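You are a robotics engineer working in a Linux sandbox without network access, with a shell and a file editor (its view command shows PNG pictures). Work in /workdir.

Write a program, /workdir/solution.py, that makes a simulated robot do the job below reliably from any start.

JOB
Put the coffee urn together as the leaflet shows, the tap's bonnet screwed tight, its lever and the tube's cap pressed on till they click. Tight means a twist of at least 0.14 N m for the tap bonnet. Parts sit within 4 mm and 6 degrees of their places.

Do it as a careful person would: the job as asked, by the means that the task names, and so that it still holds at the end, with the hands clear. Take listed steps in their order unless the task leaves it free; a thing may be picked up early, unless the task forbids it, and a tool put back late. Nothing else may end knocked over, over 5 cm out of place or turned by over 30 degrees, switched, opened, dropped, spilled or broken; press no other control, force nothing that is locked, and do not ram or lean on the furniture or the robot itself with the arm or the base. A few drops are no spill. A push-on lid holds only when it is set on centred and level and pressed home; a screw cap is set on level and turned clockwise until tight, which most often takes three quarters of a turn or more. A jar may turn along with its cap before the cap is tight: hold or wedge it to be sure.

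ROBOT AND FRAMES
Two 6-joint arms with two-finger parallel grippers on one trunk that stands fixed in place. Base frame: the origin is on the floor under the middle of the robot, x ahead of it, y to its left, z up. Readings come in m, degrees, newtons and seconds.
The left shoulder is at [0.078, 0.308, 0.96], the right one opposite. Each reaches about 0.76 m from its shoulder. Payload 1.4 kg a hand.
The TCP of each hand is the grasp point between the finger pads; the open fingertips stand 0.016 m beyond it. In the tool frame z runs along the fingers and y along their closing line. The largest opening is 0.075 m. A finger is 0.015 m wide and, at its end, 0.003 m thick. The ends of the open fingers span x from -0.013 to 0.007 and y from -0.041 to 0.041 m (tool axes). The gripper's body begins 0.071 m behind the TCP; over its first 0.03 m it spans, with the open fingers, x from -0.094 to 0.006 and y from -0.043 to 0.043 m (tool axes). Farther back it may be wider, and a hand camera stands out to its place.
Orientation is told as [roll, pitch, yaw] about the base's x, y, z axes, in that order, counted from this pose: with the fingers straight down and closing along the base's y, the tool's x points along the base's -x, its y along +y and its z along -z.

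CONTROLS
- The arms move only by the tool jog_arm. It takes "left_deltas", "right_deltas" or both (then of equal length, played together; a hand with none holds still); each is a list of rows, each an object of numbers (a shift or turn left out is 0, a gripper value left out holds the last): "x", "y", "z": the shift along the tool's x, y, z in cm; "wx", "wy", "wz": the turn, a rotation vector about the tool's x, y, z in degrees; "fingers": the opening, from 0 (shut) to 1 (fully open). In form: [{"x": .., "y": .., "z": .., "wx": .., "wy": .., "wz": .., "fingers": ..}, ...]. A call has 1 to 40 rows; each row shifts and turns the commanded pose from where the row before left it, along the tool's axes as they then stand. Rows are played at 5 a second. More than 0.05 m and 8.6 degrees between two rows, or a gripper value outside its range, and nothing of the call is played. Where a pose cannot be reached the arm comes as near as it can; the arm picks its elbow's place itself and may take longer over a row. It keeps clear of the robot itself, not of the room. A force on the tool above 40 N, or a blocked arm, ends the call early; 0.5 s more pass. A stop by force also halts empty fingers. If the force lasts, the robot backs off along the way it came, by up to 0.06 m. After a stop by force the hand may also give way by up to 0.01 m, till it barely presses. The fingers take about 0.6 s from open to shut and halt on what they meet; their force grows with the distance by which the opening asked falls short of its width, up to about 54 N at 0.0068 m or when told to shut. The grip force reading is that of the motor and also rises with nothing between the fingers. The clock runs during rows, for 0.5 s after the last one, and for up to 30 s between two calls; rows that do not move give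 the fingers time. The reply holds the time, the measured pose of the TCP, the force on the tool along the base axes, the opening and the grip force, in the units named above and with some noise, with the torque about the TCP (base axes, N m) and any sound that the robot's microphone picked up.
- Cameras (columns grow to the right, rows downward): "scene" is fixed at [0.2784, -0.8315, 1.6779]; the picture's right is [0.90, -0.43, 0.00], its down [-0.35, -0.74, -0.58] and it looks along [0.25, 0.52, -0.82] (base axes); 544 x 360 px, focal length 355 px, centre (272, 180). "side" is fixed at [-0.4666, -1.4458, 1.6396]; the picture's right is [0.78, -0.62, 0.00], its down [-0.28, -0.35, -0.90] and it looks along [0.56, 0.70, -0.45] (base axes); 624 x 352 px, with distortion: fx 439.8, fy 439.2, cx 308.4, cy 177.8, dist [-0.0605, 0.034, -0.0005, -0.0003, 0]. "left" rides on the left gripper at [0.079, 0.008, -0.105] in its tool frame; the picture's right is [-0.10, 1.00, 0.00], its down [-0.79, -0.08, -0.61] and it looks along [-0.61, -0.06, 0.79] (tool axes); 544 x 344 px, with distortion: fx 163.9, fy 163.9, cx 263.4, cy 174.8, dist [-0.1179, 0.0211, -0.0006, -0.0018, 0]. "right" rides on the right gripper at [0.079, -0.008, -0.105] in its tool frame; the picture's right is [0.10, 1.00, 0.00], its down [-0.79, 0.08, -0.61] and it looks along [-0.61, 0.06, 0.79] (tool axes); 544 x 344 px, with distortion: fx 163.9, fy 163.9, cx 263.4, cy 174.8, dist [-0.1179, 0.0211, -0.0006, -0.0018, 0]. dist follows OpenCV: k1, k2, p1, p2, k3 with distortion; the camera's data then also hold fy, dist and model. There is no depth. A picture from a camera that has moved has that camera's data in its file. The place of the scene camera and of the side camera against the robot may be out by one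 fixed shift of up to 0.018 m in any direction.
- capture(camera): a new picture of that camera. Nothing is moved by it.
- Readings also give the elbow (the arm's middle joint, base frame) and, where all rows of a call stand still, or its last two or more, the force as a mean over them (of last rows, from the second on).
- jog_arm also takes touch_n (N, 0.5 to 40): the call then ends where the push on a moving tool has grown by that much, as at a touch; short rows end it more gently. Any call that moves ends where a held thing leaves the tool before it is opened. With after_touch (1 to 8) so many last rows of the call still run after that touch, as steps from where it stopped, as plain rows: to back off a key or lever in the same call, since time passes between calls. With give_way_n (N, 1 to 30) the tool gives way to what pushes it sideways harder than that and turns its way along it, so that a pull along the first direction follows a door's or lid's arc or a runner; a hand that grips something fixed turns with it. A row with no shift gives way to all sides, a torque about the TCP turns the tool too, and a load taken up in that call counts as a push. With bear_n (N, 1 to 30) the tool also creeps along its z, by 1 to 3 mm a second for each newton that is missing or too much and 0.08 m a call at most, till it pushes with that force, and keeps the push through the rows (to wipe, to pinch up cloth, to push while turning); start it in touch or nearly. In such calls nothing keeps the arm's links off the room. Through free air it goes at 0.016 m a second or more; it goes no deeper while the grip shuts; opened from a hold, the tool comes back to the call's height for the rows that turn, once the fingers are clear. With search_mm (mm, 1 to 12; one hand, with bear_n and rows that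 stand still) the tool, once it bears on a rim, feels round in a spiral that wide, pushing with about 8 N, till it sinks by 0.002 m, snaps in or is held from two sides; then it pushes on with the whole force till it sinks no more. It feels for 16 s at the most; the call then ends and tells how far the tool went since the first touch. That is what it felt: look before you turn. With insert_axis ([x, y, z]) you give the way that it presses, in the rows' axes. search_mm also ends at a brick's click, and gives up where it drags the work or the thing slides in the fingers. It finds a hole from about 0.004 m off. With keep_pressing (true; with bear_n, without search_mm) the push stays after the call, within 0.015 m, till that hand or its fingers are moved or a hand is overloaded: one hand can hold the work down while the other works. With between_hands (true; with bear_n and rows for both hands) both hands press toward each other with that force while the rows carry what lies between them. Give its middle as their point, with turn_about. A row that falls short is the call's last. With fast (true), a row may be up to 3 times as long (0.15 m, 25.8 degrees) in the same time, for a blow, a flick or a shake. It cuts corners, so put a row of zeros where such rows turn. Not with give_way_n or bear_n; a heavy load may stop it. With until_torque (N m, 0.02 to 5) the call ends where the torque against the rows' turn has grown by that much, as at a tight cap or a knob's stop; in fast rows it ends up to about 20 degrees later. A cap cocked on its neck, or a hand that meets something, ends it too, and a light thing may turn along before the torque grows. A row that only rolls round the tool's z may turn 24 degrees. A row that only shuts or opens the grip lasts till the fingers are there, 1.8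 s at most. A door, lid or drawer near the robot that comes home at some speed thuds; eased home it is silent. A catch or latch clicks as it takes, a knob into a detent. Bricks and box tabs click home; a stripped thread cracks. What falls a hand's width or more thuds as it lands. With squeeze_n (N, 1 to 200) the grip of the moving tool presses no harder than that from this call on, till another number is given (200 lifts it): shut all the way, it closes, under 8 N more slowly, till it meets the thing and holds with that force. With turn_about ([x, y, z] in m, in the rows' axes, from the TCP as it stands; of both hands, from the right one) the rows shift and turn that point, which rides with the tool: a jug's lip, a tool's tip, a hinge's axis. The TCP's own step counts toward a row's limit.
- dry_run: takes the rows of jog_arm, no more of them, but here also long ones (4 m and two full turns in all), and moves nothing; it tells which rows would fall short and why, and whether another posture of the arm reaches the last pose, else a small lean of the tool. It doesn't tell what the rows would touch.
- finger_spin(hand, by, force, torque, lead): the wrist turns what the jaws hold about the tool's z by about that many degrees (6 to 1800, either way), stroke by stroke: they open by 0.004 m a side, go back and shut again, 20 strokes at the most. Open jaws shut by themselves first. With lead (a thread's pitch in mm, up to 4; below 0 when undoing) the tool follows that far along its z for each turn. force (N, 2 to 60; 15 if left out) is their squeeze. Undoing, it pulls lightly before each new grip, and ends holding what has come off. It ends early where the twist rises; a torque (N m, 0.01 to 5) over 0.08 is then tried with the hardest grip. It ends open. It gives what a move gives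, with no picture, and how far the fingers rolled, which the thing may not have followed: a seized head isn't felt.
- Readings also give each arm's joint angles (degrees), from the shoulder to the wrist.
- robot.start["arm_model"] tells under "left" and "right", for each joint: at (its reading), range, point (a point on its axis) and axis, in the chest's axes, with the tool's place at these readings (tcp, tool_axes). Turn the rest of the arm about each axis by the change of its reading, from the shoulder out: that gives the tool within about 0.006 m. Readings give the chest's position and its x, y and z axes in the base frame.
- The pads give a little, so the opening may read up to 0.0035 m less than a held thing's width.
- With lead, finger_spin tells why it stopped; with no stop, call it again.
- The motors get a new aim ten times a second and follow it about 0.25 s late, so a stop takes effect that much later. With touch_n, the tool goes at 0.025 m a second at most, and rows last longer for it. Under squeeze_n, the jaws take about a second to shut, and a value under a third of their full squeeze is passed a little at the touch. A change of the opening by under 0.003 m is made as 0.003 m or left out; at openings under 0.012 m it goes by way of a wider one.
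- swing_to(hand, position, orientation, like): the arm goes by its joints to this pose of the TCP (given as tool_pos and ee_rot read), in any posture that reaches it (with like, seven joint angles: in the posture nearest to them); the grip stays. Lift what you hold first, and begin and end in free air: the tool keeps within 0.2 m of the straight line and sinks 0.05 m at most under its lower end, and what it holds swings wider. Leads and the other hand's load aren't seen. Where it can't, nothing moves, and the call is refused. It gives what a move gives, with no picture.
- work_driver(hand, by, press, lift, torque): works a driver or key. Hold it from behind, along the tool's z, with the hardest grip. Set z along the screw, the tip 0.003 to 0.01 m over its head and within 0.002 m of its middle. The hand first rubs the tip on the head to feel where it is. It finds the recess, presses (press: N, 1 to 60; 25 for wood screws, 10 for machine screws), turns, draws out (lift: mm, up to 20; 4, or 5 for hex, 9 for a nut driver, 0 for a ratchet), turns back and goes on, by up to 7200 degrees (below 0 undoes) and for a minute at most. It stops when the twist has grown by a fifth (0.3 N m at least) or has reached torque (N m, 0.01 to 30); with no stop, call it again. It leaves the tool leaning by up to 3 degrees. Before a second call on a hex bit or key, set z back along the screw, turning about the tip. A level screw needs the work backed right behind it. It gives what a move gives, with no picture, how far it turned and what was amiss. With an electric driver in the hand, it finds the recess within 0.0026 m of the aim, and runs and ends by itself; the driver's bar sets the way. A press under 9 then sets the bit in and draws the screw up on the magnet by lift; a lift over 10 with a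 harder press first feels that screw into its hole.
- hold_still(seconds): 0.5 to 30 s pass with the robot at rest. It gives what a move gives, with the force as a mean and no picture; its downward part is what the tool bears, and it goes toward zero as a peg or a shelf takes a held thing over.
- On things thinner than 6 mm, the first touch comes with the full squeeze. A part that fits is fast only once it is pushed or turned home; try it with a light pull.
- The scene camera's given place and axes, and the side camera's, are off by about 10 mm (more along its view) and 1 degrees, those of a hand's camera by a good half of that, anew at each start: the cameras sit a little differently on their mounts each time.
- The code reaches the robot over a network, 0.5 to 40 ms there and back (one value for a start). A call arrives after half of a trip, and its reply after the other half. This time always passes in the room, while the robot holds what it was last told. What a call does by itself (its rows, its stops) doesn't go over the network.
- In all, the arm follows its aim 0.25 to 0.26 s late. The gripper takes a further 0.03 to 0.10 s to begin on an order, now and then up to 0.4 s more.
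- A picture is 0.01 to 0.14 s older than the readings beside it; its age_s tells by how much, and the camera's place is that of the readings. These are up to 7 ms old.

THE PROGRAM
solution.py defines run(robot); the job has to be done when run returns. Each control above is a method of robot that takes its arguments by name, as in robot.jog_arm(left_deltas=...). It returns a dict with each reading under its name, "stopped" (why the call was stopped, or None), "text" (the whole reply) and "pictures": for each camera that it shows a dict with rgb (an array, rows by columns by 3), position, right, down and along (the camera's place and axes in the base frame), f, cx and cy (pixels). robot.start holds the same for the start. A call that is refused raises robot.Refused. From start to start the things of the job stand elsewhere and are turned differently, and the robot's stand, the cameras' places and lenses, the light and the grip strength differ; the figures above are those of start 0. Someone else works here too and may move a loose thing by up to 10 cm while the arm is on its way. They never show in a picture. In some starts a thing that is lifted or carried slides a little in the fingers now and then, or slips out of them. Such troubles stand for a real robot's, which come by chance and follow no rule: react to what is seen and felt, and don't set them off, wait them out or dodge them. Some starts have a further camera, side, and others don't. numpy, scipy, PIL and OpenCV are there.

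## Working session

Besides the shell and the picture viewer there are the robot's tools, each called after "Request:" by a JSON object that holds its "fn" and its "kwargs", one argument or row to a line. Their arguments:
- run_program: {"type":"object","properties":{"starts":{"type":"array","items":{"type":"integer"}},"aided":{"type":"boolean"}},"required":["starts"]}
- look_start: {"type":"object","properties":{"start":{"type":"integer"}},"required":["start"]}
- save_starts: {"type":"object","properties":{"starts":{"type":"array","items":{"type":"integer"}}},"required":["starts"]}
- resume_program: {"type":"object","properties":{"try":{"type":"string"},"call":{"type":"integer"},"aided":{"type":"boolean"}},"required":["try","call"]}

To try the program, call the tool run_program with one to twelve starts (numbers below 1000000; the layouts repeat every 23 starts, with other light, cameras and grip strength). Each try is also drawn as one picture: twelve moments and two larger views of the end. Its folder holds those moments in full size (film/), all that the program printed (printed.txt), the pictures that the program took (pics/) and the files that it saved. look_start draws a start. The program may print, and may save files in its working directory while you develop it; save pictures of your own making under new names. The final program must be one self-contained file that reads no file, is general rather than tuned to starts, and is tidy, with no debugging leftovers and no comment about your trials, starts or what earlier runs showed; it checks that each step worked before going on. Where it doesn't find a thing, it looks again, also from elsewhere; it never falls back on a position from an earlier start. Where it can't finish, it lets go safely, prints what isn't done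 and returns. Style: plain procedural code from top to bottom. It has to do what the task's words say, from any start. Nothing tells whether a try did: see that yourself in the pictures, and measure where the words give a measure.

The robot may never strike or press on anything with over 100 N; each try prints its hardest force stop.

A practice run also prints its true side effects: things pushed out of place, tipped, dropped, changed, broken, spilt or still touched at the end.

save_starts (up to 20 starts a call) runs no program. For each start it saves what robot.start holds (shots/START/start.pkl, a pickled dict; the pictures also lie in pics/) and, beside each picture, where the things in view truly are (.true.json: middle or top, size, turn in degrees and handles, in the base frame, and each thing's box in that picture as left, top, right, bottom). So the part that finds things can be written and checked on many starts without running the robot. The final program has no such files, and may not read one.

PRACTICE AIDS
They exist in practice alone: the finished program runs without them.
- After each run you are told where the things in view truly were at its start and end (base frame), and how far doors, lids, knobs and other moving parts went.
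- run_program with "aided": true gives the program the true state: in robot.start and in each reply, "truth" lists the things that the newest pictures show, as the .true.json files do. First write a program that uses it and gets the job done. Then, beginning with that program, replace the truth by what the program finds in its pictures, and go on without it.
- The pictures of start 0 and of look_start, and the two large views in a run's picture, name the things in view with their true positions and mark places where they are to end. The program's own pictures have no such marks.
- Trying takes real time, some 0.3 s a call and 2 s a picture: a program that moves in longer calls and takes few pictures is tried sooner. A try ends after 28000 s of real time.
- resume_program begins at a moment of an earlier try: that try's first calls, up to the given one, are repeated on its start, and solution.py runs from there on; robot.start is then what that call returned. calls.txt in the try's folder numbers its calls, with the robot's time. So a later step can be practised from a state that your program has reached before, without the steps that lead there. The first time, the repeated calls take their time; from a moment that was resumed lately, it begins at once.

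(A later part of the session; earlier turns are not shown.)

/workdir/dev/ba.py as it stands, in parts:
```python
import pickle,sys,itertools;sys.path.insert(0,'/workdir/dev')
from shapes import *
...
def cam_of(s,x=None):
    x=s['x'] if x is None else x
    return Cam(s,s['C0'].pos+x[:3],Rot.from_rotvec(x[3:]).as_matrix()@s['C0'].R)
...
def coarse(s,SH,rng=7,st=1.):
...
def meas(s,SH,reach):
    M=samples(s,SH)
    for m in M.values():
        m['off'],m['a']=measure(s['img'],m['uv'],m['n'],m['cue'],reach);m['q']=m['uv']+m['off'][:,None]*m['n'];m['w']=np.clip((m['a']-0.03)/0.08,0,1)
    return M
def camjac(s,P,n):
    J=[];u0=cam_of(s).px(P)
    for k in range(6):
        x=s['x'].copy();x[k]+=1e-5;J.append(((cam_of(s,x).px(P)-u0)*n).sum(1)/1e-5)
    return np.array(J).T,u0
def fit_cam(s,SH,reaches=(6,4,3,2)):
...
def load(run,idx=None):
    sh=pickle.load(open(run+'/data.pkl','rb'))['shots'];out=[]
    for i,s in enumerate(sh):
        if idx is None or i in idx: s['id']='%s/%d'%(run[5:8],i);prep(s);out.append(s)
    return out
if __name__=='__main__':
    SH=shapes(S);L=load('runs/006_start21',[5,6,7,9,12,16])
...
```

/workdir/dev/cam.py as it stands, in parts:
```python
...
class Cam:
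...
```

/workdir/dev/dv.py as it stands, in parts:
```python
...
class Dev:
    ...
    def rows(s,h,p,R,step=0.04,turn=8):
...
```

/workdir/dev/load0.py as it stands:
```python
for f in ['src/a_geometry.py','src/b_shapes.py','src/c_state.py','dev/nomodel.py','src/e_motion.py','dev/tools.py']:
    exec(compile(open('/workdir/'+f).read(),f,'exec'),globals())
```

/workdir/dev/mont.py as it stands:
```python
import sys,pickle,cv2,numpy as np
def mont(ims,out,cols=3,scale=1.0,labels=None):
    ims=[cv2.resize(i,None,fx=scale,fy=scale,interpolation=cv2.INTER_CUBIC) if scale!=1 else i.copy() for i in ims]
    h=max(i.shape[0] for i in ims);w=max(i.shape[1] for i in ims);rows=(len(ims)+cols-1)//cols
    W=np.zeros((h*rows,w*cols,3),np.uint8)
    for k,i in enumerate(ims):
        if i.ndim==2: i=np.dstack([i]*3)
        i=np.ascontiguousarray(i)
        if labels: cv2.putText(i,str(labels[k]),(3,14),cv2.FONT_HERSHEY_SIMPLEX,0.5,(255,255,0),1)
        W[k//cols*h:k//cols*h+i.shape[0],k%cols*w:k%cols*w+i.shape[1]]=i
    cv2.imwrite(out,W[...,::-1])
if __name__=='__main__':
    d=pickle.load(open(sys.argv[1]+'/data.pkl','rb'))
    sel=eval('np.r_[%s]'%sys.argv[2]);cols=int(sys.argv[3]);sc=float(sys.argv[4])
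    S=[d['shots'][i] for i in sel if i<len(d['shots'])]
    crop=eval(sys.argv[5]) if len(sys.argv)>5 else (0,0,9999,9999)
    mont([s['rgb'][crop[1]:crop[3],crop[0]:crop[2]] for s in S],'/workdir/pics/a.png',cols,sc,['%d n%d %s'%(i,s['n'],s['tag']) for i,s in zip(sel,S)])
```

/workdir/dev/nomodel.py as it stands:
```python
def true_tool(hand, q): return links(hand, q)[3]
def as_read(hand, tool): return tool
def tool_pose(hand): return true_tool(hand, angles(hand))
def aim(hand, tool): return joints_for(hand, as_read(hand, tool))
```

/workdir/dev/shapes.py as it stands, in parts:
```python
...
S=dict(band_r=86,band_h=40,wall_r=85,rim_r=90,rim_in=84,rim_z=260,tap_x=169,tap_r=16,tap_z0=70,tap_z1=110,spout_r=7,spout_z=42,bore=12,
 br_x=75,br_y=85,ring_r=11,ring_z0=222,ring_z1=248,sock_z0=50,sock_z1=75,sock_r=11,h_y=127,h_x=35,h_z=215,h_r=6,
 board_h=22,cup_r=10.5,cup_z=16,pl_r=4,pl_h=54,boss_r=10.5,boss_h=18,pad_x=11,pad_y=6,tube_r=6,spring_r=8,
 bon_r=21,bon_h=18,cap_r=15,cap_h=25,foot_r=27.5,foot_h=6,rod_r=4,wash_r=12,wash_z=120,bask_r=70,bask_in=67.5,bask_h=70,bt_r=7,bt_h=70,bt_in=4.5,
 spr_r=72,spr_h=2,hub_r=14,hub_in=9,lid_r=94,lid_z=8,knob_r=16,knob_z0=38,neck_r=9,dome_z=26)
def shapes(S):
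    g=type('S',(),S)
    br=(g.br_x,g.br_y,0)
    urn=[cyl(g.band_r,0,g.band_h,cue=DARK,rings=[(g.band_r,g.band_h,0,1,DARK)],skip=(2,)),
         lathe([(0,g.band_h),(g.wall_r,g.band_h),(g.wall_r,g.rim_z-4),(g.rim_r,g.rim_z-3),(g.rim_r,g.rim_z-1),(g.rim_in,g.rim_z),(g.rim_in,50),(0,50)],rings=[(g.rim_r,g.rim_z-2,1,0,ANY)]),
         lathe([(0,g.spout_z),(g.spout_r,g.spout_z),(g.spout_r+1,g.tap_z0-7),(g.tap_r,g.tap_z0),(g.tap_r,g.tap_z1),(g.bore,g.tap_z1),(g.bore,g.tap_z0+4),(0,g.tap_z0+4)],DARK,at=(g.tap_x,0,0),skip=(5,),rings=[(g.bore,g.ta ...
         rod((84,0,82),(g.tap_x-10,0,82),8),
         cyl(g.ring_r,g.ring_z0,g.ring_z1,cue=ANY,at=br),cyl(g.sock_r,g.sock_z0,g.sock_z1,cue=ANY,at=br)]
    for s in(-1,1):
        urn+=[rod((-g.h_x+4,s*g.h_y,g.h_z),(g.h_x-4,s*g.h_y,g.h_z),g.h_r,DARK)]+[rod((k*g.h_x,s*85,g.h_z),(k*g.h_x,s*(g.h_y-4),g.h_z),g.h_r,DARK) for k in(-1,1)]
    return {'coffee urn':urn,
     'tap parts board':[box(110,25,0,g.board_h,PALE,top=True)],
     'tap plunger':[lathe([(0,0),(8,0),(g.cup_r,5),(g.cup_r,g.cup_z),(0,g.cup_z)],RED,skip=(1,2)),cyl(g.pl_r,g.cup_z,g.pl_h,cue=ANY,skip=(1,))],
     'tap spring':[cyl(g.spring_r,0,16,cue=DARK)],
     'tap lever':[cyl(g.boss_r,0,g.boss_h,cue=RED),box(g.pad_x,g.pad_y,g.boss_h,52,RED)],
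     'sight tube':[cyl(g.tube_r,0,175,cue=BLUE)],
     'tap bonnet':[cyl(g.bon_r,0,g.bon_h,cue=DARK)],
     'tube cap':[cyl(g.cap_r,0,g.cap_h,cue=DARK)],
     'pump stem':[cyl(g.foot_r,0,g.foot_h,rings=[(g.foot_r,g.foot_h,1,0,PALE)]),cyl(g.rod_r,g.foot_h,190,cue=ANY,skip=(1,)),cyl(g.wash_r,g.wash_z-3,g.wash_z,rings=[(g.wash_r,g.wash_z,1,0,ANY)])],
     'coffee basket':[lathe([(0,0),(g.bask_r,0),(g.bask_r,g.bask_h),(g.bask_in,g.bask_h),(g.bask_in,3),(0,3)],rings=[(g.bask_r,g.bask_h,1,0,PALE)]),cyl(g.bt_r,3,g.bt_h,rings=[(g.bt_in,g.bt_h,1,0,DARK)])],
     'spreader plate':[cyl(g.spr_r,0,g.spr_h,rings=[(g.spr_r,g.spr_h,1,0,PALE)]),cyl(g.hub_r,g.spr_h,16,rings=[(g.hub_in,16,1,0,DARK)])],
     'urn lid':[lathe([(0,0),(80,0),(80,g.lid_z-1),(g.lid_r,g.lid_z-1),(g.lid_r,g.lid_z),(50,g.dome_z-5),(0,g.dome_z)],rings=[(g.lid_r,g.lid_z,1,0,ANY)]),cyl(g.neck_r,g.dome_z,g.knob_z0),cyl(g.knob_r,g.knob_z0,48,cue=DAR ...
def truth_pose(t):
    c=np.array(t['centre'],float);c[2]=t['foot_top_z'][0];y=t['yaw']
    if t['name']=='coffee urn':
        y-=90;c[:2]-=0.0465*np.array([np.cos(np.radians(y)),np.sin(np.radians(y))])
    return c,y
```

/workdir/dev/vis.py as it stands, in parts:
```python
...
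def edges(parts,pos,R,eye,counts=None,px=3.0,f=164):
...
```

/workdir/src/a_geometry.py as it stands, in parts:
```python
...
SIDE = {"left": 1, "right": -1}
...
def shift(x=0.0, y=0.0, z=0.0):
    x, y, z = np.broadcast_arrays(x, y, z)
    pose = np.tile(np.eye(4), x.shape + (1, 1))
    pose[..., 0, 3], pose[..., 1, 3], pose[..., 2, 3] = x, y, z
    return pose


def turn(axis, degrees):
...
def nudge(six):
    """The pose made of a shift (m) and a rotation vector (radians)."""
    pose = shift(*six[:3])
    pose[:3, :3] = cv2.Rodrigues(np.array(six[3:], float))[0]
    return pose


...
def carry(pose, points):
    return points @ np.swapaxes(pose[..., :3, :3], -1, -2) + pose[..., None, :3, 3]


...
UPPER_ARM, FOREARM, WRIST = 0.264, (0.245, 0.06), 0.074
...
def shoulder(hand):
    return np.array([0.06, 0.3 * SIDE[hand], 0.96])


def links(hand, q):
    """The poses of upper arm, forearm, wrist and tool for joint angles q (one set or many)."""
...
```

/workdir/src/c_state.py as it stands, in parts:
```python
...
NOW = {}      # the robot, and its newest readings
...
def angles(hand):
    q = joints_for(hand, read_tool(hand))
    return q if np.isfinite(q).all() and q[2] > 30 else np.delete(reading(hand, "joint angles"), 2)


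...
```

View /workdir/pics/a.png

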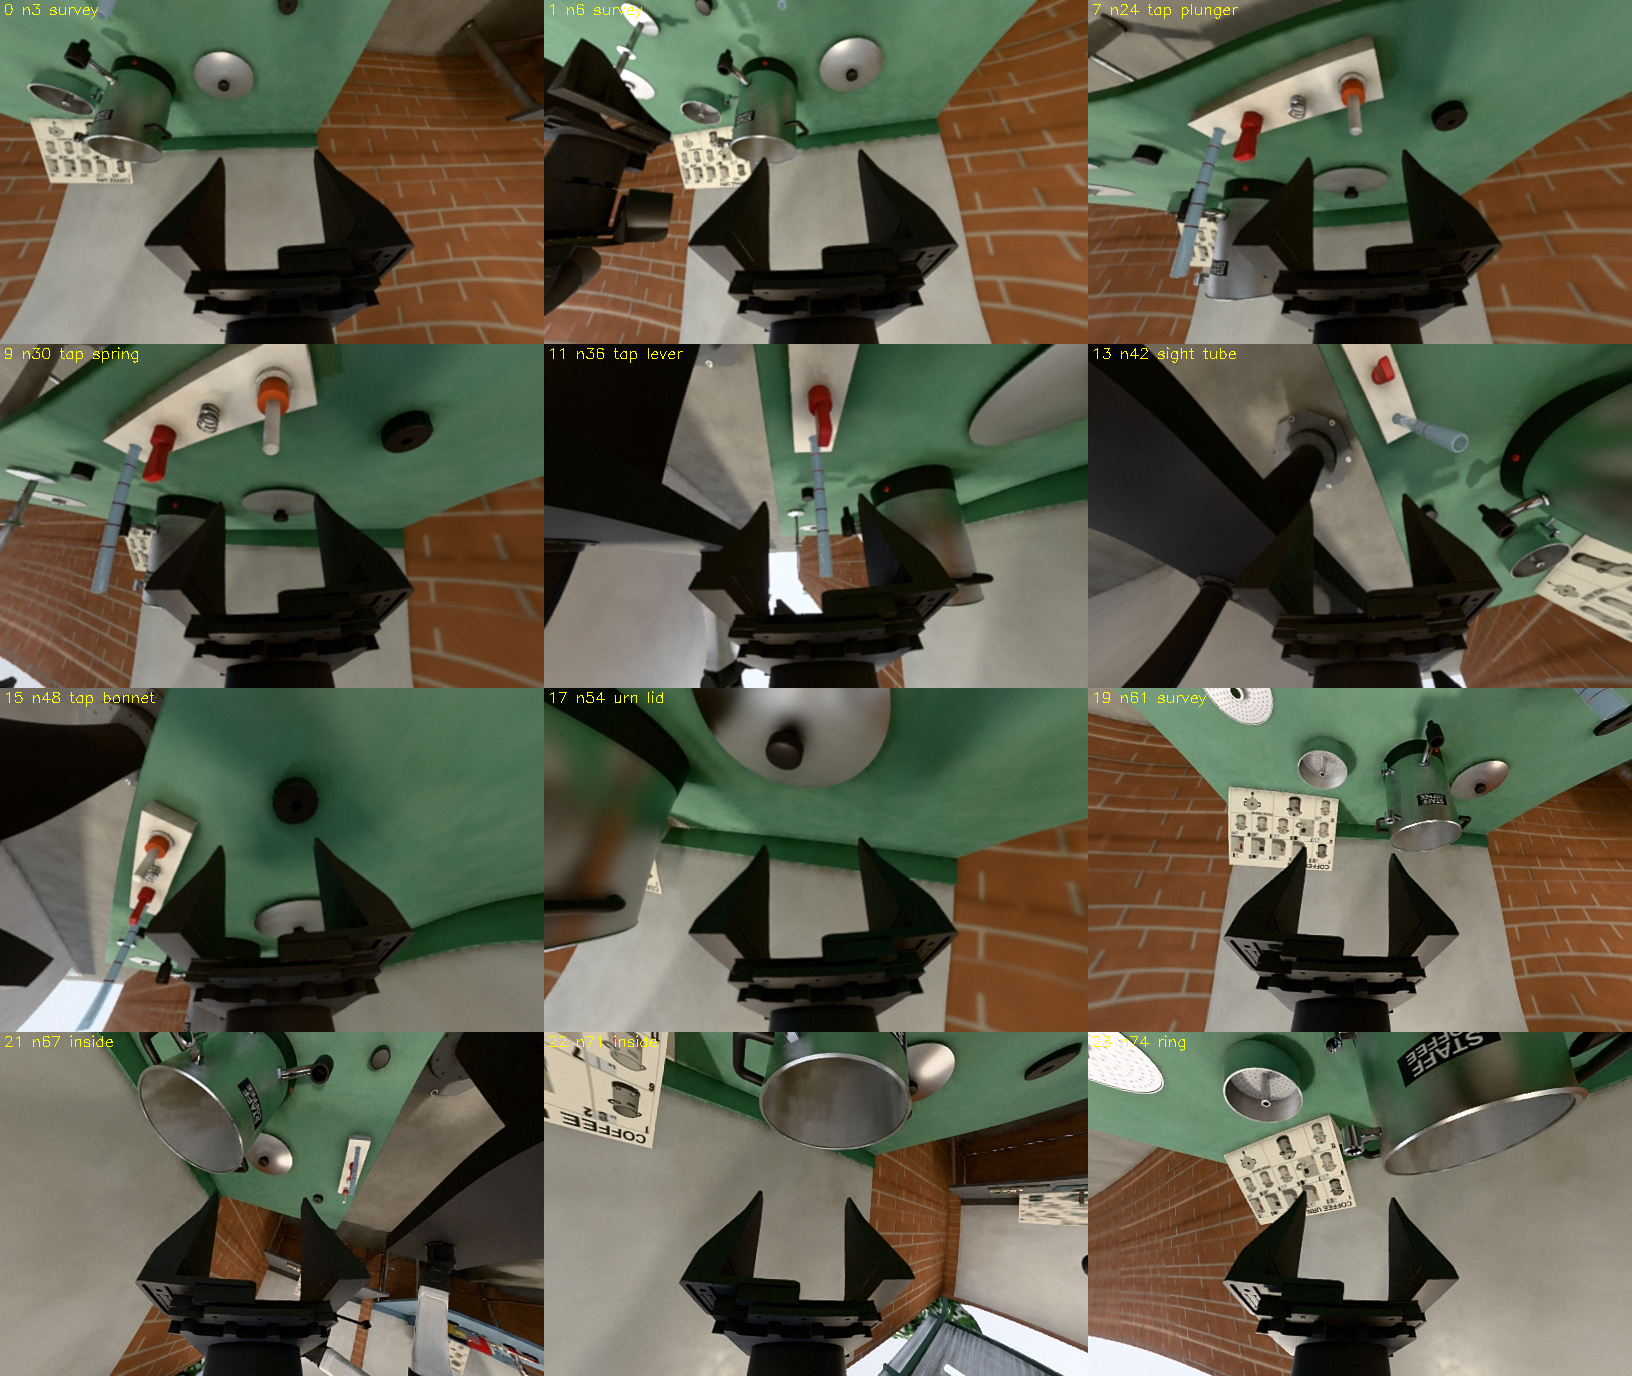

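```bash
cd /workdir; cat > dev/sba.py <<'E'
import sys;sys.path.insert(0,'/workdir/dev')
from ba import *
import shapes as sh
np.set_printoptions(precision=2,suppress=True,linewidth=170)
S.update(band_r=90,band_h=45,wall_r=88,rim_r=92,rim_in=86,br_x=72,br_y=97,ring_r=13,ring_z0=215,ring_z1=242,sock_z0=62,sock_z1=90,sock_r=13,h_z=220,wash_z=112,off=46.5,cup_z=18)
def repose(s):
    for n,t in s['truth'].items():
        if n=='coffee urn':
            c,y=truth_pose(t);c[:2]-=(S['off']-46.5)/1000*np.array([np.cos(np.radians(y)),np.sin(np.radians(y))]);s['poses'][n]=(c,y)
OWN={}
def owners():
    A=shapes(S)
    for k in S:
        B=shapes({**S,k:S[k]+0.1});OWN[k]=[n for n in A if repr(A[n])!=repr(B[n]) and True]
def step(L,reach,free):
    SH=shapes(S);K=len(free);H=np.eye(K)/3.**2;g=np.zeros(K);P1={k:shapes({**S,k:S[k]+0.02}) for k in free};back=[]
    for s in L:
        repose(s);M=meas(s,SH,reach);C=cam_of(s);rows=[]
        for n,m in M.items():
            Jc,u=camjac(s,m['P'],m['n']);Js=np.zeros((len(u),K));p,y=s['poses'][n]
            for i,k in enumerate(free):
                if k=='off' and n=='coffee urn': Js[:,i]=((C.px(m['P']-2e-5*rz(y)[:,0])-u)*m['n']).sum(1)/0.02
                elif n in OWN[k]:
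                    P=edges(P1[k][n],p,rz(y),C.pos,m['cnt'],f=C.f[0])[0][0]
                    if len(P)==len(m['ok']): Js[:,i]=((C.px(P[m['ok']])-u)*m['n']).sum(1)/0.02
            r=m['off'];w=m['w']/(1+(r/(reach/3))**2);rows.append((Jc,Js,r,w))
        if not rows: continue
        Jc,Js,r,w=[np.concatenate(x) for x in zip(*rows)]
        Lc=np.diag(1/np.array([.01]*3+[.06]*3)**2);A=(Jc.T*w)@Jc+Lc;B=(Jc.T*w)@Js;b=(Jc.T*w)@r-Lc@s['x']
        H+=(Js.T*w)@Js-B.T@np.linalg.solve(A,B);g+=(Js.T*w)@r-B.T@np.linalg.solve(A,b);back.append((s,A,B,b));s['H']=A;s['rms']=np.sqrt((w*r*r).sum()/w.sum());s['nin']=w.sum()
    d=np.linalg.solve(H,g)
    for k,v in zip(free,d): S[k]=round(float(S[k]+v),2)
    for s,A,B,b in back: s['x']+=np.linalg.solve(A,b-B@d)
    print('rms',np.mean([s['rms'] for s in L if 'rms' in s]),'step',np.abs(d).max(),flush=True)
    return np.sqrt(np.diag(np.linalg.inv(H)))
if __name__=='__main__':
    np.set_printoptions(precision=6);owners();np.set_printoptions(precision=2)
    L=load('runs/008_start21')+load('runs/008_start5')
    for s in L[40:]: s['id']='5'+s['id']
    SH=shapes(S)
    for s in L: coarse(s,SH,6,1.);fit_cam(s,SH)
    free=list(S)
    for reach in(5,5,4,4,3,3,2.5,2.5): sd=step(L,reach,free)
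    print({k:(S[k],round(float(e),1)) for k,e in zip(free,sd)})
    pickle.dump((S,[{k:s[k] for k in('id','x','H','rms','nin') if k in s} for s in L]),open('dev/sba.pkl','wb'))
    for s in L: print(s['id'],s['cam'][0],(s['x'][:3]*1000).round(0),np.degrees(s['x'][3:]).round(1),'%.2f %d'%(s['rms'],s['nin']))
E
time python3 dev/sba.py
```

```text
rms 1.0819465400168011 step 5.434110831746744
rms 0.9303282756926977 step 2.224718220905543
rms 0.7464404376756929 step 1.3841198577789702
rms 0.7116238763960148 step 1.0566960655538569
rms 0.5922552339586455 step 0.6948815009932693
rms 0.5762068354847373 step 0.5897897289083442
rms 0.5186508689211069 step 0.8689545996777808
rms 0.5107906038812041 step 0.7604903651077984
{'band_r': (93.42, 0.1), 'band_h': (52.98, 0.1), 'wall_r': (88.0, 3.0), 'rim_r': (91.85, 0.1), 'rim_in': (86.0, 3.0), 'rim_z': (260.81, 0.1), 'tap_x': (165.0, 0.1), 'tap_r': (15.21, 0.1), 'tap_z0': (72.88, 0.2), 'tap_z1': (114.21, 0.1), 'spout_r': (6.49, 0.1), 'spout_z': (46.47, 0.3), 'bore': (11.27, 0.1), 'br_x': (70.4, 0.2), 'br_y': (98.93, 0.1), 'ring_r': (10.04, 0.1), 'ring_z0': (214.89, 0.3), 'ring_z1': (244.56, 0.2), 'sock_z0': (69.04, 0.3), 'sock_z1': (94.57, 0.2), 'sock_r': (9.64, 0.1), 'h_y': (123.0, 0.2), 'h_x': (31.14, 0.2), 'h_z': (215.44, 0.1), 'h_r': (5.34, 0.0), 'board_h': (22.35, 0.1), 'cup_r': (9.85, 0.1), 'cup_z': (18.66, 0.2), 'pl_r': (4.58, 0.0), 'pl_h': (53.03, 0.2), 'boss_r': (9.6, 0.1), 'boss_h': (15.44, 0.2), 'pad_x': (9.38, 0.1), 'pad_y': (4.16, 0.1), 'tube_r': (5.93, 0.0), 'spring_r': (7.61, 0.1), 'bon_r': (20.47, 0.1), 'bon_h': (17.53, 0.1), 'cap_r': (14.61, 0.1), 'cap_h': (23.83, 0.2), 'foot_r': (27.43, 0.1), 'foot_h': (10.1, 0.1), 'rod_r': (4.87, 0.0), 'wash_r': (12.88, 0.1), 'wash_z': (112.67, 0.1), 'bask_r': (70.58, 0.1), 'bask_in':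 (67.5, 3.0), 'bask_h': (62.76, 0.1), 'bt_r': (7.0, 3.0), 'bt_h': (70.22, 0.3), 'bt_in': (4.49, 0.2), 'spr_r': (71.68, 0.1), 'spr_h': (3.7, 0.2), 'hub_r': (14.0, 3.0), 'hub_in': (9.41, 0.2), 'lid_r': (94.38, 0.1), 'lid_z': (11.41, 0.1), 'knob_r': (16.9, 0.1), 'knob_z0': (33.23, 0.2), 'neck_r': (9.0, 3.0), 'dome_z': (26.0, 3.0), 'off': (41.84, 0.1)}
008/0 l [ 5. -3.  4.] [-1.8 -1.2  1.2] 0.40 176
008/1 l [  2. -10.   2.] [-1.7 -0.4  1. ] 0.43 237
008/2 l [-1. -8.  2.] [-1.3  0.3  1. ] 0.53 289
008/3 l [ 1. -6.  4.] [-1.5 -0.2  0.4] 0.48 221
008/4 l [ 1. -6.  6.] [-1.4  0.   0.8] 0.46 286
008/5 l [-5. -9.  3.] [-1.5  0.3  0.5] 0.49 245
008/6 l [-1. -6.  7.] [-1.5  0.   0.6] 0.49 264
008/7 l [ 4. -7. -0.] [-1.7 -1.1  1.1] 0.39 401
008/8 l [-1. -8.  5.] [-1.9 -0.8  0.3] 0.41 408
008/9 l [ 2. -6.  2.] [-1.7 -0.8  1.3] 0.41 447
008/10 l [-4. -8.  0.] [-1.5 -0.7  1.6] 0.40 274
008/11 l [-8. -7.  1.] [-1.2  0.1  1.5] 0.43 334
008/12 l [-7. -6.  4.] [-1.5 -0.3  1.2] 0.40 375
008/13 l [-13.  -1.  -7.] [-1.3 -0.2  2. ] 0.48 208
008/14 l [ -8. -10.  -5.] [-1.2 -0.4  1.6] 0.41 288
008/15 l [-3. -7. -5.] [-1.4 -1.1  1.9] 0.39 210
008/16 l [-5. -7.  3.] [-2.  -0.6  0.9] 0.48 283
008/17 l [ 6. -5.  6.] [-1.4  0.1  0.6] 0.40 133
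008/18 l [ 6. -0.  2.] [-2.  -1.2  1. ] 0.53 78
008/19 r [-5.  5. -2.] [ 3.1  0.  -2.5] 0.44 227
008/20 r [-8.  4. -2.] [ 2.6  1.  -2.6] 0.41 323
008/21 r [-9. -6. -6.] [ 2.1  1.9 -2.5] 0.43 254
008/22 r [-8.  2. -2.] [ 2.9  1.8 -1.8] 0.53 96
008/23 r [ 4. -2.  2.] [ 4.   0.4 -1.8] 0.62 105
008/24 r [-0. -7. -4.] [ 3.8 -0.2 -0.1] 0.55 86
008/25 r [-1.  2. -4.] [ 3.1 -0.5 -1.9] 0.54 276
008/26 r [-2.  2. -5.] [ 3.  -0.4 -1.7] 0.45 232
008/27 r [-4.  0. -5.] [ 3.1  0.3 -1.7] 0.50 292
008/28 r [-10.   2.  -1.] [ 1.5  1.  -3.5] 0.38 290
008/29 r [-4.  1. -5.] [ 3.2 -0.  -2.4] 0.50 238
008/30 r [-8. -0. -2.] [ 1.5  1.2 -3.4] 0.56 184
008/31 r [-10.  -6.  -5.] [ 1.8  2.6 -2.1] 0.41 273
008/32 r [-8.  3. -0.] [ 2.   1.  -3.3] 0.31 376
008/33 r [-7.  6. -2.] [ 2.4  0.2 -3.3] 0.34 360
008/34 r [ 1. -0.  5.] [-1.5  3.8 -3.4] 0.88 112
008/35 r [-8. -4. -2.] [ 1.2  1.9 -2.7] 0.41 270
008/36 r [-11.  -4.  -2.] [ 1.7  1.9 -3.5] 0.47 278
008/37 r [-8.  2. -4.] [ 3.4  0.6 -2.9] 0.51 138
008/38 r [-7.  3.  1.] [ 1.4 -0.9 -3.6] 0.48 135
008/39 r [ 0. -1. -7.] [ 3.6  1.  -0.6] 0.67 98
5008/0 l [-8. -9.  7.] [-0.5 -1.7  6. ] 0.47 211
5008/1 l [ -9. -11.   5.] [-0.9 -2.1  5.8] 0.53 196
5008/2 l [-4. -8.  6.] [-1.3  0.1  6.2] 0.75 124
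5008/3 l [-4. -6.  2.] [-1.  -1.4  5.8] 0.72 104
5008/4 l [1. 2. 1.] [ 6.6 -3.1 -6.1] 0.95 47
5008/5 l [-5. -5.  2.] [-2.5  1.2  4.7] 0.67 128
5008/6 l [-10.  -2.   4.] [-2.8  2.2  4.7] 0.59 142
5008/7 l [-4. -1.  3.] [-1.2 -0.8  4.9] 0.88 100
5008/8 l [-10.  -5.   4.] [-1.7 -0.3  5.7] 0.62 175
5008/9 l [ 4. -8.  4.] [ 2.9 -0.4  5. ] 0.58 219
5008/10 l [-8. -6.  6.] [-0.5  0.1  5.7] 0.46 294
5008/11 l [-8. -8.  4.] [-1.1 -1.8  6. ] 0.46 386
5008/12 l [-9. -2.  7.] [1.1 1.1 4.8] 0.42 360
5008/13 l [-6. -8.  7.] [ 1.3 -0.9  5.9] 0.52 416
5008/14 l [-8.  1.  6.] [1.2 2.6 3.7] 0.47 417
5008/15 l [-12.  -0.   8.] [ 0.8 -0.5  5.9] 0.43 277
5008/16 l [-13.  -3.   5.] [-0.7 -1.   5.7] 0.41 355
5008/17 l [-8. -5.  8.] [ 1.1 -0.5  6. ] 0.43 320
5008/18 l [-8.  1.  8.] [1.4 1.4 4.6] 0.44 339
5008/19 l [-10.  -4.   7.] [-0.   1.3  5.1] 0.49 219
5008/20 l [-12.  -7.   6.] [-1.2 -0.2  6. ] 0.53 152
5008/21 r [13.  3. -3.] [ 2.2  3.5 -1.1] 0.43 242
5008/22 r [12. -1. -4.] [-0.1  4.1 -0.9] 0.43 347
5008/23 r [ 5. -2. -8.] [-1.7  5.7  0.2] 0.49 206
5008/24 r [ 7.  1. -8.] [-0.8  4.9 -0.3] 0.50 318
5008/25 r [11.  1. -3.] [-0.1  4.9 -0.8] 0.56 273
5008/26 r [12. -0. -3.] [ 0.3  4.7 -1.2] 0.53 249
5008/27 r [ 16. -10.  -6.] [-0.9  3.4 -2.1] 0.39 110
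5008/28 r [20. -9. -6.] [-1.5  3.  -0.2] 0.43 358
5008/29 r [14. -5. -7.] [-1.1  3.8 -1.3] 0.58 236
5008/30 r [19. -8. -6.] [-1.8  3.2 -0. ] 0.45 442
5008/31 r [ 0.  1. -0.] [-3.3 -2.9 -4.3] 0.86 38
5008/32 r [13. -5. -4.] [-2.2  4.2 -0.4] 0.49 225
5008/33 r [ 2.  0. -7.] [ 1.4  2.9 -1. ] 0.79 151
5008/34 r [ 7.  4. -3.] [ 1.2  4.9 -1.3] 0.45 290
5008/35 r [ 5.  8. -1.] [ 2.3  4.1 -1.8] 0.48 208
5008/36 r [-5.  5. 11.] [-0.1 -3.2  2.4] 0.84 80
real	1m29.575s
user	2m18.620s
sys	0m1.179s
```

```bash
cd /workdir; cat > dev/em.py <<'E'
exec(open('/workdir/dev/load0.py').read())
from scipy.optimize import least_squares
import sys;sys.path.insert(0,'/workdir/dev')
from cam import Cam
np.set_printoptions(precision=2,suppress=True,linewidth=170)
Sx,F=pickle.load(open('dev/sba.pkl','rb'))
SH=pickle.load(open('runs/008_start21/data.pkl','rb'))['shots']+pickle.load(open('runs/008_start5/data.pkl','rb'))['shots']
def torques(h,q):
    u,f,w,t=links(h,q);o=lambda T,*p:carry(T,np.array([p],float))[0]
    ms=[(1.0,o(u,0,0,0.15)),(1.0,o(f,0.13,0,0.05)),(0.5,o(w,0.02,0,0.02)),(1.0,o(t,-0.035,0,-0.11))]
    p3=o(w,0,0,WRIST);s=SIDE[h]
    J=[(u[:3,3],u[:3,1],0),(f[:3,3],f[:3,1],1),(p3,w[:3,1],2),(w[:3,3],s*w[:3,0],3),(w[:3,3],-s*t[:3,2],3)]
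    return np.array([0]+[sum(np.cross(c-p,[0,0,-9.81*m])@a for m,c in ms[k:]) for p,a,k in J])
def data(lo,hi,h):
    out=[]
    for s,f in zip(SH[lo:hi],F[lo:hi]):
        if s['cam']!=h or f['rms']>0.7: continue
        NOW['reading']=s['read'];q=angles(h);C=Cam(s);T=np.eye(4);T[:3,:3]=C.R;T[:3,3]=C.pos
        M=np.linalg.inv(links(h,q)[3])@T
        Tt=T.copy();Tt[:3,:3]=Rotation.from_rotvec(f['x'][3:]).as_matrix()@C.R;Tt[:3,3]+=f['x'][:3]
        cov=np.linalg.inv(f['H'])*2+np.diag([0.0007]*3+[0.001]*3)**2
        out.append(dict(q=q,M=M,T=Tt,W=np.linalg.cholesky(np.linalg.inv(cov)).T,id=f['id'],tau=torques(h,q),rms=f['rms']))
    return out
def pred(h,d,p):
    return links(h,d['q']+p[:6]+p[6:12]*d['tau']+p[24:30]*np.tanh(d['tau']*5))[3]@d['M']@nudge(p[12:18])
def err(h,d,p):
    P=nudge(p[18:24])@pred(h,d,p);return np.r_[d['T'][:3,3]-P[:3,3],Rotation.from_matrix(d['T'][:3,:3]@P[:3,:3].T).as_rotvec()]
for name,sig in [('offsets+mount',[3]*6+[1e-4]*6+[.004]*3+[.012]*3+[1e-6]*12),('+sag',[3]*6+[.5]*6+[.004]*3+[.012]*3+[1e-6]*12),('+base',[3]*6+[.5]*6+[.004]*3+[.012]*3+[.01]*6+[1e-6]*6),('+lash',[3]*6+[.5]*6+[.004]*3+[.012]*3+[1e-6]*6+[.5]*6)]:
  sig=np.array(sig);print(name)
  for lo,hi in((0,40),(40,99)):
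    for h in SIDE:
        D=data(lo,hi,h)
        r=least_squares(lambda z:np.r_[np.concatenate([d['W']@err(h,d,z*sig) for d in D]),z],np.zeros(30),loss='soft_l1');p=r.x*sig
        E=np.array([err(h,d,p) for d in D]);print(h[0],len(D),'cost %.0f'%r.cost,'off',p[:6],'k',p[7:12],'mount',p[12:15]*1000,np.degrees(p[15:18]),'base',p[18:21]*1000,p[24:30] if name=='+lash' else '', 'med',np.median(np.abs(E[:,:3]),0)*1000,np.degrees(np.median(np.abs(E[:,3:]),0)))
        if name=='+sag' and len(sys.argv)>1:
            for d,e in zip(D,E): print('   ',d['id'],d['q'].round(0),e[:3]*1000,np.degrees(e[3:]),np.linalg.norm(d['W']@e).round(1))
E
python3 dev/em.py
```

```text
offsets+mount
l 19 cost 104 off [-0.47 -0.38  0.76 -1.08 -1.22  1.5 ] k [0. 0. 0. 0. 0.] mount [-3.86  4.15  4.41] [-0.28  0.21  0.37] base [-0.  0.  0.]  med [1.11 1.05 1.04] [0.29 0.19 0.1 ]
r 20 cost 115 off [-0.55 -0.44  0.49  0.17 -0.88  3.09] k [0. 0. 0. 0. 0.] mount [-1.06 -3.58 -2.2 ] [-0.19  0.13  0.38] base [ 0. -0. -0.]  med [1.47 1.31 1.01] [0.18 0.1  0.09]
l 17 cost 126 off [ 0.83 -0.14 -0.03 -0.55  2.43  5.14] k [ 0.  0.  0. -0.  0.] mount [ 1.75  1.46 -8.88] [-1.01  1.34  0.14] base [-0.  0. -0.]  med [0.69 1.36 1.24] [0.16 0.26 0.14]
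r 13 cost 152 off [-1.23  1.89 -2.14  4.26 -1.45  0.85] k [-0.  0.  0.  0.  0.] mount [-2.81  3.51 15.61] [-0.03  0.2   0.39] base [ 0. -0.  0.]  med [1.31 4.01 1.9 ] [0.21 0.22 0.23]
+sag
l 19 cost 89 off [-0.52 -0.82  0.05 -1.08 -1.11  1.45] k [0.03 0.17 0.02 0.15 0.31] mount [-4.12  4.14  5.37] [-0.32  0.1   0.27] base [-0.  0. -0.]  med [0.52 1.18 0.71] [0.28 0.11 0.09]
r 20 cost 104 off [-0.52 -0.78  0.35 -0.09 -0.76  3.14] k [ 0.02  0.04  0.52  0.22 -0.03] mount [-0.96 -3.84 -1.45] [-0.27  0.22  0.47] base [ 0. -0.  0.]  med [1.43 1.16 0.97] [0.17 0.12 0.11]
l 17 cost 96 off [ 0.63 -1.41  1.24 -1.03  2.6   5.26] k [ 0.08 -0.16  0.87 -0.37  0.4 ] mount [ 1.98  0.87 -6.14] [-0.97  0.94  0.11] base [-0. -0.  0.]  med [0.49 0.81 0.66] [0.22 0.16 0.09]
r 13 cost 136 off [-1.24  1.83 -2.43  3.42 -1.6   0.78] k [-0.03  0.09  1.08  0.91  0.06] mount [-3.34  1.73 17.2 ] [-0.19  0.11  0.36] base [ 0. -0.  0.]  med [1.17 3.85 1.9 ] [0.18 0.27 0.19]
+base
l 19 cost 38 off [-0.5   0.49 -0.07 -1.12 -1.16  1.71] k [0.03 0.06 0.26 0.6  0.21] mount [-3.18  3.04  7.17] [-0.28  0.06  0.18] base [12.48  2.39 -1.1 ]  med [0.31 0.73 0.4 ] [0.04 0.08 0.11]
r 20 cost 74 off [-0.29 -0.54  0.15 -0.15 -0.89  3.65] k [ 0.03  0.1   0.37  0.27 -0.07] mount [ 0.96 -2.49 -1.58] [-0.1   0.21  0.26] base [ 7.66 -7.   -2.22]  med [0.74 0.79 0.82] [0.1  0.08 0.13]
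l 17 cost 56 off [ 0.37  0.46  0.13 -1.32  2.53  5.06] k [0.06 0.01 0.69 0.13 0.1 ] mount [ 1.67  1.04 -4.91] [-0.46  1.11  0.15] base [19.57 -3.35  1.22]  med [0.5  0.73 0.69] [0.09 0.11 0.11]
r 13 cost 42 off [-0.57 -0.33 -0.45  4.   -1.8   1.82] k [ 0.03  0.12 -0.04  1.01  0.17] mount [-0.31 -0.16 10.62] [-0.22 -0.03  0.1 ] base [ 21.07 -11.31  -5.29]  med [0.43 0.34 0.33] [0.06 0.13 0.13]
+lash
l 19 cost 86 off [-0.47 -0.88  0.09 -0.8  -1.09  1.52] k [0.03 0.17 0.14 0.02 0.09] mount [-3.83  3.87  5.55] [-0.39  0.11  0.26] base [-0.  0. -0.] [-0.   -0.02  0.   -0.32  0.09  1.04] med [0.5  1.38 0.71] [0.24 0.08 0.1 ]
r 20 cost 101 off [-0.54 -0.67  0.71 -0.24 -0.76  3.12] k [ 0.02 -0.02  0.35 -0.13 -0.03] mount [-0.96 -3.62 -1.43] [-0.34  0.23  0.46] base [ 0. -0. -0.] [ 0.   -0.02  0.02  0.28  0.18 -0.14] med [1.52 1.06 1.  ] [0.16 0.12 0.11]
l 17 cost 91 off [ 0.6  -1.29  1.03 -0.9   2.5   5.2 ] k [ 0.08 -0.14  0.69 -0.74  0.1 ] mount [ 1.69  0.83 -6.19] [-1.    1.05  0.14] base [-0. -0.  0.] [ 0.   -0.03  0.03  0.04  0.14  1.69] med [0.5  1.08 0.65] [0.19 0.1  0.08]
r 13 cost 135 off [-1.23  1.78 -2.33  3.38 -1.59  0.8 ] k [-0.03  0.08  1.1   0.15  0.04] mount [-3.33  1.68 17.34] [-0.22  0.12  0.37] base [ 0. -0.  0.] [ 0.    0.04 -0.05  0.05  0.26  0.23] med [1.14 3.93 1.8 ] [0.17 0.3  0.16]
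```

```bash
cd /workdir; python3 - <<'E'
s=open('dev/em.py').read()
s=s[:s.index('def pred')]+'''
def chain_err(h,q,p):
    s=SIDE[h];e=p[30:].reshape(-1,6)
    u=shift(*shoulder(h))@nudge(p[18:24])@turn('z',-s*q[0])@shift(0.02)@nudge(e[0])@turn('y',q[1])
    f=u@shift(z=UPPER_ARM)@nudge(e[1])@turn('y',q[2]-90)
    w=f@shift(FOREARM[0],0,FOREARM[1])@nudge(e[2])@turn('y',q[3]-90)@shift(z=-WRIST)@nudge(e[3])
    return w@turn('x',s*(q[4]-90))@turn('z',s*q[5])@WRIST_TO_TOOL
def pred(h,d,p):
    return chain_err(h,d['q']+p[:6]+p[6:12]*d['tau']+p[24:30]*np.tanh(d['tau']*5),p)@d['M']@nudge(p[12:18])
def err(h,d,p):
    P=pred(h,d,p);return np.r_[d['T'][:3,3]-P[:3,3],Rotation.from_matrix(d['T'][:3,:3]@P[:3,:3].T).as_rotvec()]
Z=1e-7;B=[3]*6+[.5]*6+[.004]*3+[.012]*3
for name,sig in [('base shift',B+[.01]*3+[Z]*3+[Z]*6+[Z]*24),('base tilt',B+[Z]*3+[.02]*3+[Z]*6+[Z]*24),('base both',B+[.01]*3+[.02]*3+[Z]*6+[Z]*24),('lengths',B+[Z]*12+([.003]*3+[Z]*3)*4),('twists',B+[Z]*12+([Z]*3+[.01]*3)*4),('all',B+[.005]*3+[.01]*3+[.3]*6+([.002]*3+[.005]*3)*4)]:
  sig=np.array(sig);print(name);on=np.flatnonzero(sig>Z)
  for lo,hi in((0,40),(40,99)):
    for h in SIDE:
        D=[d for d in data(lo,hi,h) if d['rms']<0.65];full=lambda z:np.bincount(on,z*sig[on],len(sig))
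        r=least_squares(lambda z:np.r_[np.concatenate([d['W']@err(h,d,full(z)) for d in D]),z],np.zeros(len(on)),loss='soft_l1',max_nfev=25);p=full(r.x)
        E=np.array([err(h,d,p) for d in D]);print(h[0],len(D),'cost %.0f'%r.cost,'off',p[:6].round(1),'k',p[7:12],'mount',(p[12:15]*1000).round(0),'base',(p[18:21]*1000).round(0),np.degrees(p[21:24]).round(1), 'med',(np.median(np.abs(E[:,:3]),0)*1000).round(1),np.degrees(np.median(np.abs(E[:,3:]),0)))
'''
open('dev/em.py','w').write(s)
E
time python3 dev/em.py
```

```text
base shift
l 19 cost 81 off [-0.6 -0.3 -0.5 -1.1 -1.1  1.4] k [0.01 0.19 0.1  0.09 0.33] mount [-4.  4.  7.] base [-3.  1.  1.] [0. 0. 0.] med [0.4 1.1 0.6] [0.25 0.09 0.08]
r 19 cost 76 off [-0.2 -1.   0.2 -0.  -0.8  3.6] k [ 0.03  0.1   0.44  0.23 -0.11] mount [ 1. -3. -2.] base [ 2. -5. -1.] [0. 0. 0.] med [0.7 0.7 0.7] [0.14 0.07 0.08]
l 16 cost 77 off [ 0.5 -0.8  0.6 -1.1  2.6  5.1] k [ 0.06 -0.13  0.94 -0.58  0.39] mount [ 2. -1. -6.] base [-1. -1.  2.] [0. 0. 0.] med [0.4 0.7 0.9] [0.21 0.14 0.11]
r 13 cost 61 off [-0.4 -0.9  0.2  3.6 -1.6  1.6] k [0.06 0.03 0.61 1.36 0.16] mount [ 1.  0. 10.] base [18. -2. -4.] [0. 0. 0.] med [0.9 0.7 1.3] [0.08 0.12 0.09]
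base tilt
l 19 cost 54 off [-0.3 -0.4  1.  -1.2 -1.2  1.7] k [0.06 0.01 0.16 0.67 0.18] mount [-3.  3.  6.] base [0. 0. 0.] [ 0.1 -1.   0. ] med [0.6 1.2 0.6] [0.05 0.07 0.11]
r 19 cost 84 off [-0.5 -0.7  0.7 -0.3 -1.   3.2] k [0.04 0.01 0.37 0.29 0.08] mount [-1. -3. -2.] base [0. 0. 0.] [-0.2 -0.4 -0.1] med [1.5 0.7 0.9] [0.1  0.08 0.11]
l 16 cost 43 off [ 0.4 -0.2  1.2 -1.4  2.6  5. ] k [ 0.08 -0.09  0.81  0.23  0.11] mount [ 1.  2. -6.] base [0. 0. 0.] [-0.2 -1.4 -0.1] med [0.3 1.1 0.6] [0.07 0.09 0.1 ]
r 13 cost 118 off [-1.1  1.9 -2.8  3.8 -2.   1.1] k [-0.05  0.18  0.42  0.49  0.1 ] mount [-4.  2. 17.] base [0. 0. 0.] [-0.6 -0.3 -0.2] med [1.1 3.3 1.6] [0.25 0.19 0.16]
base both
l 19 cost 36 off [-0.3  0.5 -0.  -1.1 -1.2  1.7] k [0.03 0.05 0.25 0.61 0.21] mount [-3.  3.  7.] base [-4.  2. -0.] [ 0.  -1.1  0. ] med [0.3 0.7 0.4] [0.04 0.08 0.1 ]
r 19 cost 64 off [-0.2 -0.5  0.1 -0.1 -0.9  3.7] k [ 0.04  0.1   0.35  0.24 -0.02] mount [ 1. -3. -1.] base [ 1. -5. -1.] [-0.1 -0.5 -0. ] med [0.6 0.8 0.8] [0.07 0.06 0.13]
l 16 cost 36 off [ 0.4  0.5  0.  -1.2  2.5  5. ] k [0.06 0.02 0.6  0.15 0.1 ] mount [ 2.  2. -5.] base [-3. -0.  0.] [-0.2 -1.5 -0.1] med [0.4 0.6 0.6] [0.06 0.1  0.11]
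r 13 cost 41 off [-0.4 -0.3 -0.5  4.  -1.8  1.8] k [ 0.02  0.12 -0.07  1.01  0.17] mount [-0. -0. 11.] base [17. -3. -2.] [-0.5 -0.3 -0.1] med [0.4 0.3 0.4] [0.06 0.13 0.13]
lengths
l 19 cost 87 off [-0.5 -0.9 -0.  -1.  -1.1  1.4] k [0.03 0.17 0.09 0.11 0.36] mount [-4.  5.  5.] base [0. 0. 0.] [0. 0. 0.] med [0.5 1.1 0.4] [0.27 0.1  0.09]
r 19 cost 88 off [-0.4 -0.9  0.7 -0.3 -0.8  3.3] k [ 0.04  0.02  0.42  0.36 -0.06] mount [ 0. -3. -1.] base [0. 0. 0.] [0. 0. 0.] med [1.2 1.  0.8] [0.13 0.08 0.1 ]
l 16 cost 76 off [ 0.5 -1.   0.4 -1.   2.5  5.1] k [ 0.07 -0.05  0.87 -0.59  0.38] mount [ 2.  1. -7.] base [0. 0. 0.] [0. 0. 0.] med [0.5 0.8 0.6] [0.2  0.11 0.12]
r 13 cost 102 off [-0.8 -1.6  1.2  2.7 -1.6  1.1] k [0.06 0.13 0.72 1.45 0.14] mount [-3. -3. 18.] base [0. 0. 0.] [0. 0. 0.] med [0.9 1.3 0.5] [0.09 0.1  0.11]
twists
l 19 cost 79 off [-0.5 -0.9  0.2 -1.4 -1.1  1.2] k [0.04 0.17 0.23 0.07 0.21] mount [-4.  4.  6.] base [0. 0. 0.] [0. 0. 0.] med [0.4 0.9 0.7] [0.18 0.1  0.12]
r 19 cost 87 off [-0.7 -0.7  0.5 -0.3 -0.8  3.4] k [ 0.02  0.05  0.59  0.58 -0.01] mount [-1. -3. -2.] base [0. 0. 0.] [0. 0. 0.] med [1.5 0.8 0.9] [0.13 0.08 0.09]
l 16 cost 68 off [ 0.5 -1.3  1.1 -1.4  2.8  5.1] k [ 0.08 -0.12  0.81 -0.17  0.15] mount [ 1.  1. -7.] base [0. 0. 0.] [0. 0. 0.] med [0.4 1.4 0.7] [0.18 0.1  0.07]
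r 13 cost 112 off [-1.2  1.3 -1.4 -0.3 -2.3  1.3] k [-0.03  0.08  1.22  1.54  0.04] mount [-4.  0. 16.] base [0. 0. 0.] [0. 0. 0.] med [0.7 3.1 1.6] [0.1  0.18 0.05]
all
l 19 cost 33 off [-0.3  0.1  0.3 -1.2 -1.1  1.7] k [0.05 0.05 0.21 0.22 0.14] mount [-3.  3.  7.] base [-4.  2.  1.] [ 0.1 -1.1  0. ] med [0.3 0.5 0.3] [0.04 0.06 0.09]
r 19 cost 57 off [-0.2 -0.3  0.1 -0.2 -0.7  3.8] k [ 0.03  0.09  0.28  0.13 -0.04] mount [ 1. -3. -1.] base [ 1. -5. -1.] [-0.1 -0.5 -0. ] med [0.5 0.8 0.5] [0.07 0.07 0.08]
l 16 cost 30 off [ 0.6  0.4 -0.  -1.1  2.6  5. ] k [0.06 0.06 0.4  0.06 0.03] mount [ 1.  2. -5.] base [-3. -0. -0.] [-0.2 -1.5 -0. ] med [0.3 0.6 0.5] [0.08 0.13 0.08]
r 13 cost 34 off [-0.4 -0.5 -0.   3.6 -1.9  1.8] k [0.02 0.13 0.16 0.22 0.07] mount [-1. -1. 10.] base [15. -2. -1.] [-0.4 -0.2 -0. ] med [0.6 0.3 0.5] [0.05 0.09 0.05]
real	0m40.992s
user	0m46.420s
sys	0m0.103s
```

```bash
cd /workdir; cat > dev/intr.py <<'E'
import sys;sys.path.insert(0,'/workdir/dev')
from sba import *
import sba,ba
S0,F=pickle.load(open('dev/sba.pkl','rb'));S.update(S0)
L=load('runs/008_start21')+load('runs/008_start5')
for s,f in zip(L,F): s.update(f);repose(s)
SH=shapes(S)
print({k:L[0][k] for k in L[0] if k in('f','fy','cx','cy','dist','model','age_s')},{k:L[45][k] for k in L[0] if k in('f','fy','cx','cy','dist','model')})
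for lo,hi in((0,40),(40,99)):
  for h in SIGN:
    G=[s for s in L[lo:hi] if s['cam']==h and s['rms']<0.65];keys=['f','cx','cy','k1','asp'];sig=np.array([5,5,5,.02,2]);tot=np.zeros(5)
    def bump(s,d):
        s['f']+=d[0];s['fy']+=d[0]+d[4];s['cx']+=d[1];s['cy']+=d[2];s['dist']=np.array(s['dist'])+[d[3],0,0,0,0]
    for reach in(4,3,2.5,2.5):
        H=np.diag(1/sig**2);g=-tot/sig**2;back=[];rr=[]
        for s in G:
            M=meas(s,SH,reach);P,n,r,w=[np.concatenate([m[k] for m in M.values()]) for k in('P','n','off','w')];w=w/(1+(r/(reach/3))**2)
            Jc,u=camjac(s,P,n);Js=[]
            for d in np.diag(sig*1e-3):
                bump(s,d);Js.append(((cam_of(s).px(P)-u)*n).sum(1)/d.sum());bump(s,-d)
            Js=np.array(Js).T;Lc=np.diag(1/np.array([.02]*3+[.06]*3)**2);A=(Jc.T*w)@Jc+Lc;B=(Jc.T*w)@Js;b=(Jc.T*w)@r-Lc@s['x']
            H+=(Js.T*w)@Js-B.T@np.linalg.solve(A,B);g+=(Js.T*w)@r-B.T@np.linalg.solve(A,b);back.append((s,A,B,b));rr.append(np.sqrt((w*r*r).sum()/w.sum()))
        d=np.linalg.solve(H,g);tot+=d
        for s,A,B,b in back: s['x']+=np.linalg.solve(A,b-B@d);bump(s,d)
    print(lo,h,dict(zip(keys,tot.round(3))),np.sqrt(np.diag(np.linalg.inv(H))),np.mean(rr))
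E
time python3 dev/intr.py
```

```text
{'f': 163.9, 'cx': 263.4, 'cy': 174.8, 'fy': 163.9, 'dist': array([-0.12,  0.02, -0.  , -0.  ,  0.  ]), 'model': 'radial', 'age_s': 0.038} {'f': 163.9, 'cx': 263.4, 'cy': 174.8, 'fy': 163.9, 'dist': array([-0.12,  0.02, -0.  , -0.  ,  0.  ]), 'model': 'radial'}
0 left {'f': np.float64(-0.138), 'cx': np.float64(-0.482), 'cy': np.float64(-1.23), 'k1': np.float64(0.001), 'asp': np.float64(-0.17)} [0.13 0.12 0.19 0.   0.1 ] 0.43380829293369727
0 right {'f': np.float64(-0.03), 'cx': np.float64(-0.44), 'cy': np.float64(-0.476), 'k1': np.float64(-0.0), 'asp': np.float64(0.102)} [0.11 0.11 0.16 0.   0.1 ] 0.4421286627115927
40 left {'f': np.float64(0.087), 'cx': np.float64(-0.613), 'cy': np.float64(-0.294), 'k1': np.float64(0.001), 'asp': np.float64(-0.268)} [0.12 0.13 0.17 0.   0.11] 0.4765341702015828
40 right {'f': np.float64(0.061), 'cx': np.float64(-0.865), 'cy': np.float64(-0.59), 'k1': np.float64(-0.0), 'asp': np.float64(-0.19)} [0.17 0.15 0.2  0.   0.13] 0.4451940497194569
real	0m11.253s
user	0m11.047s
sys	0m0.193s
```

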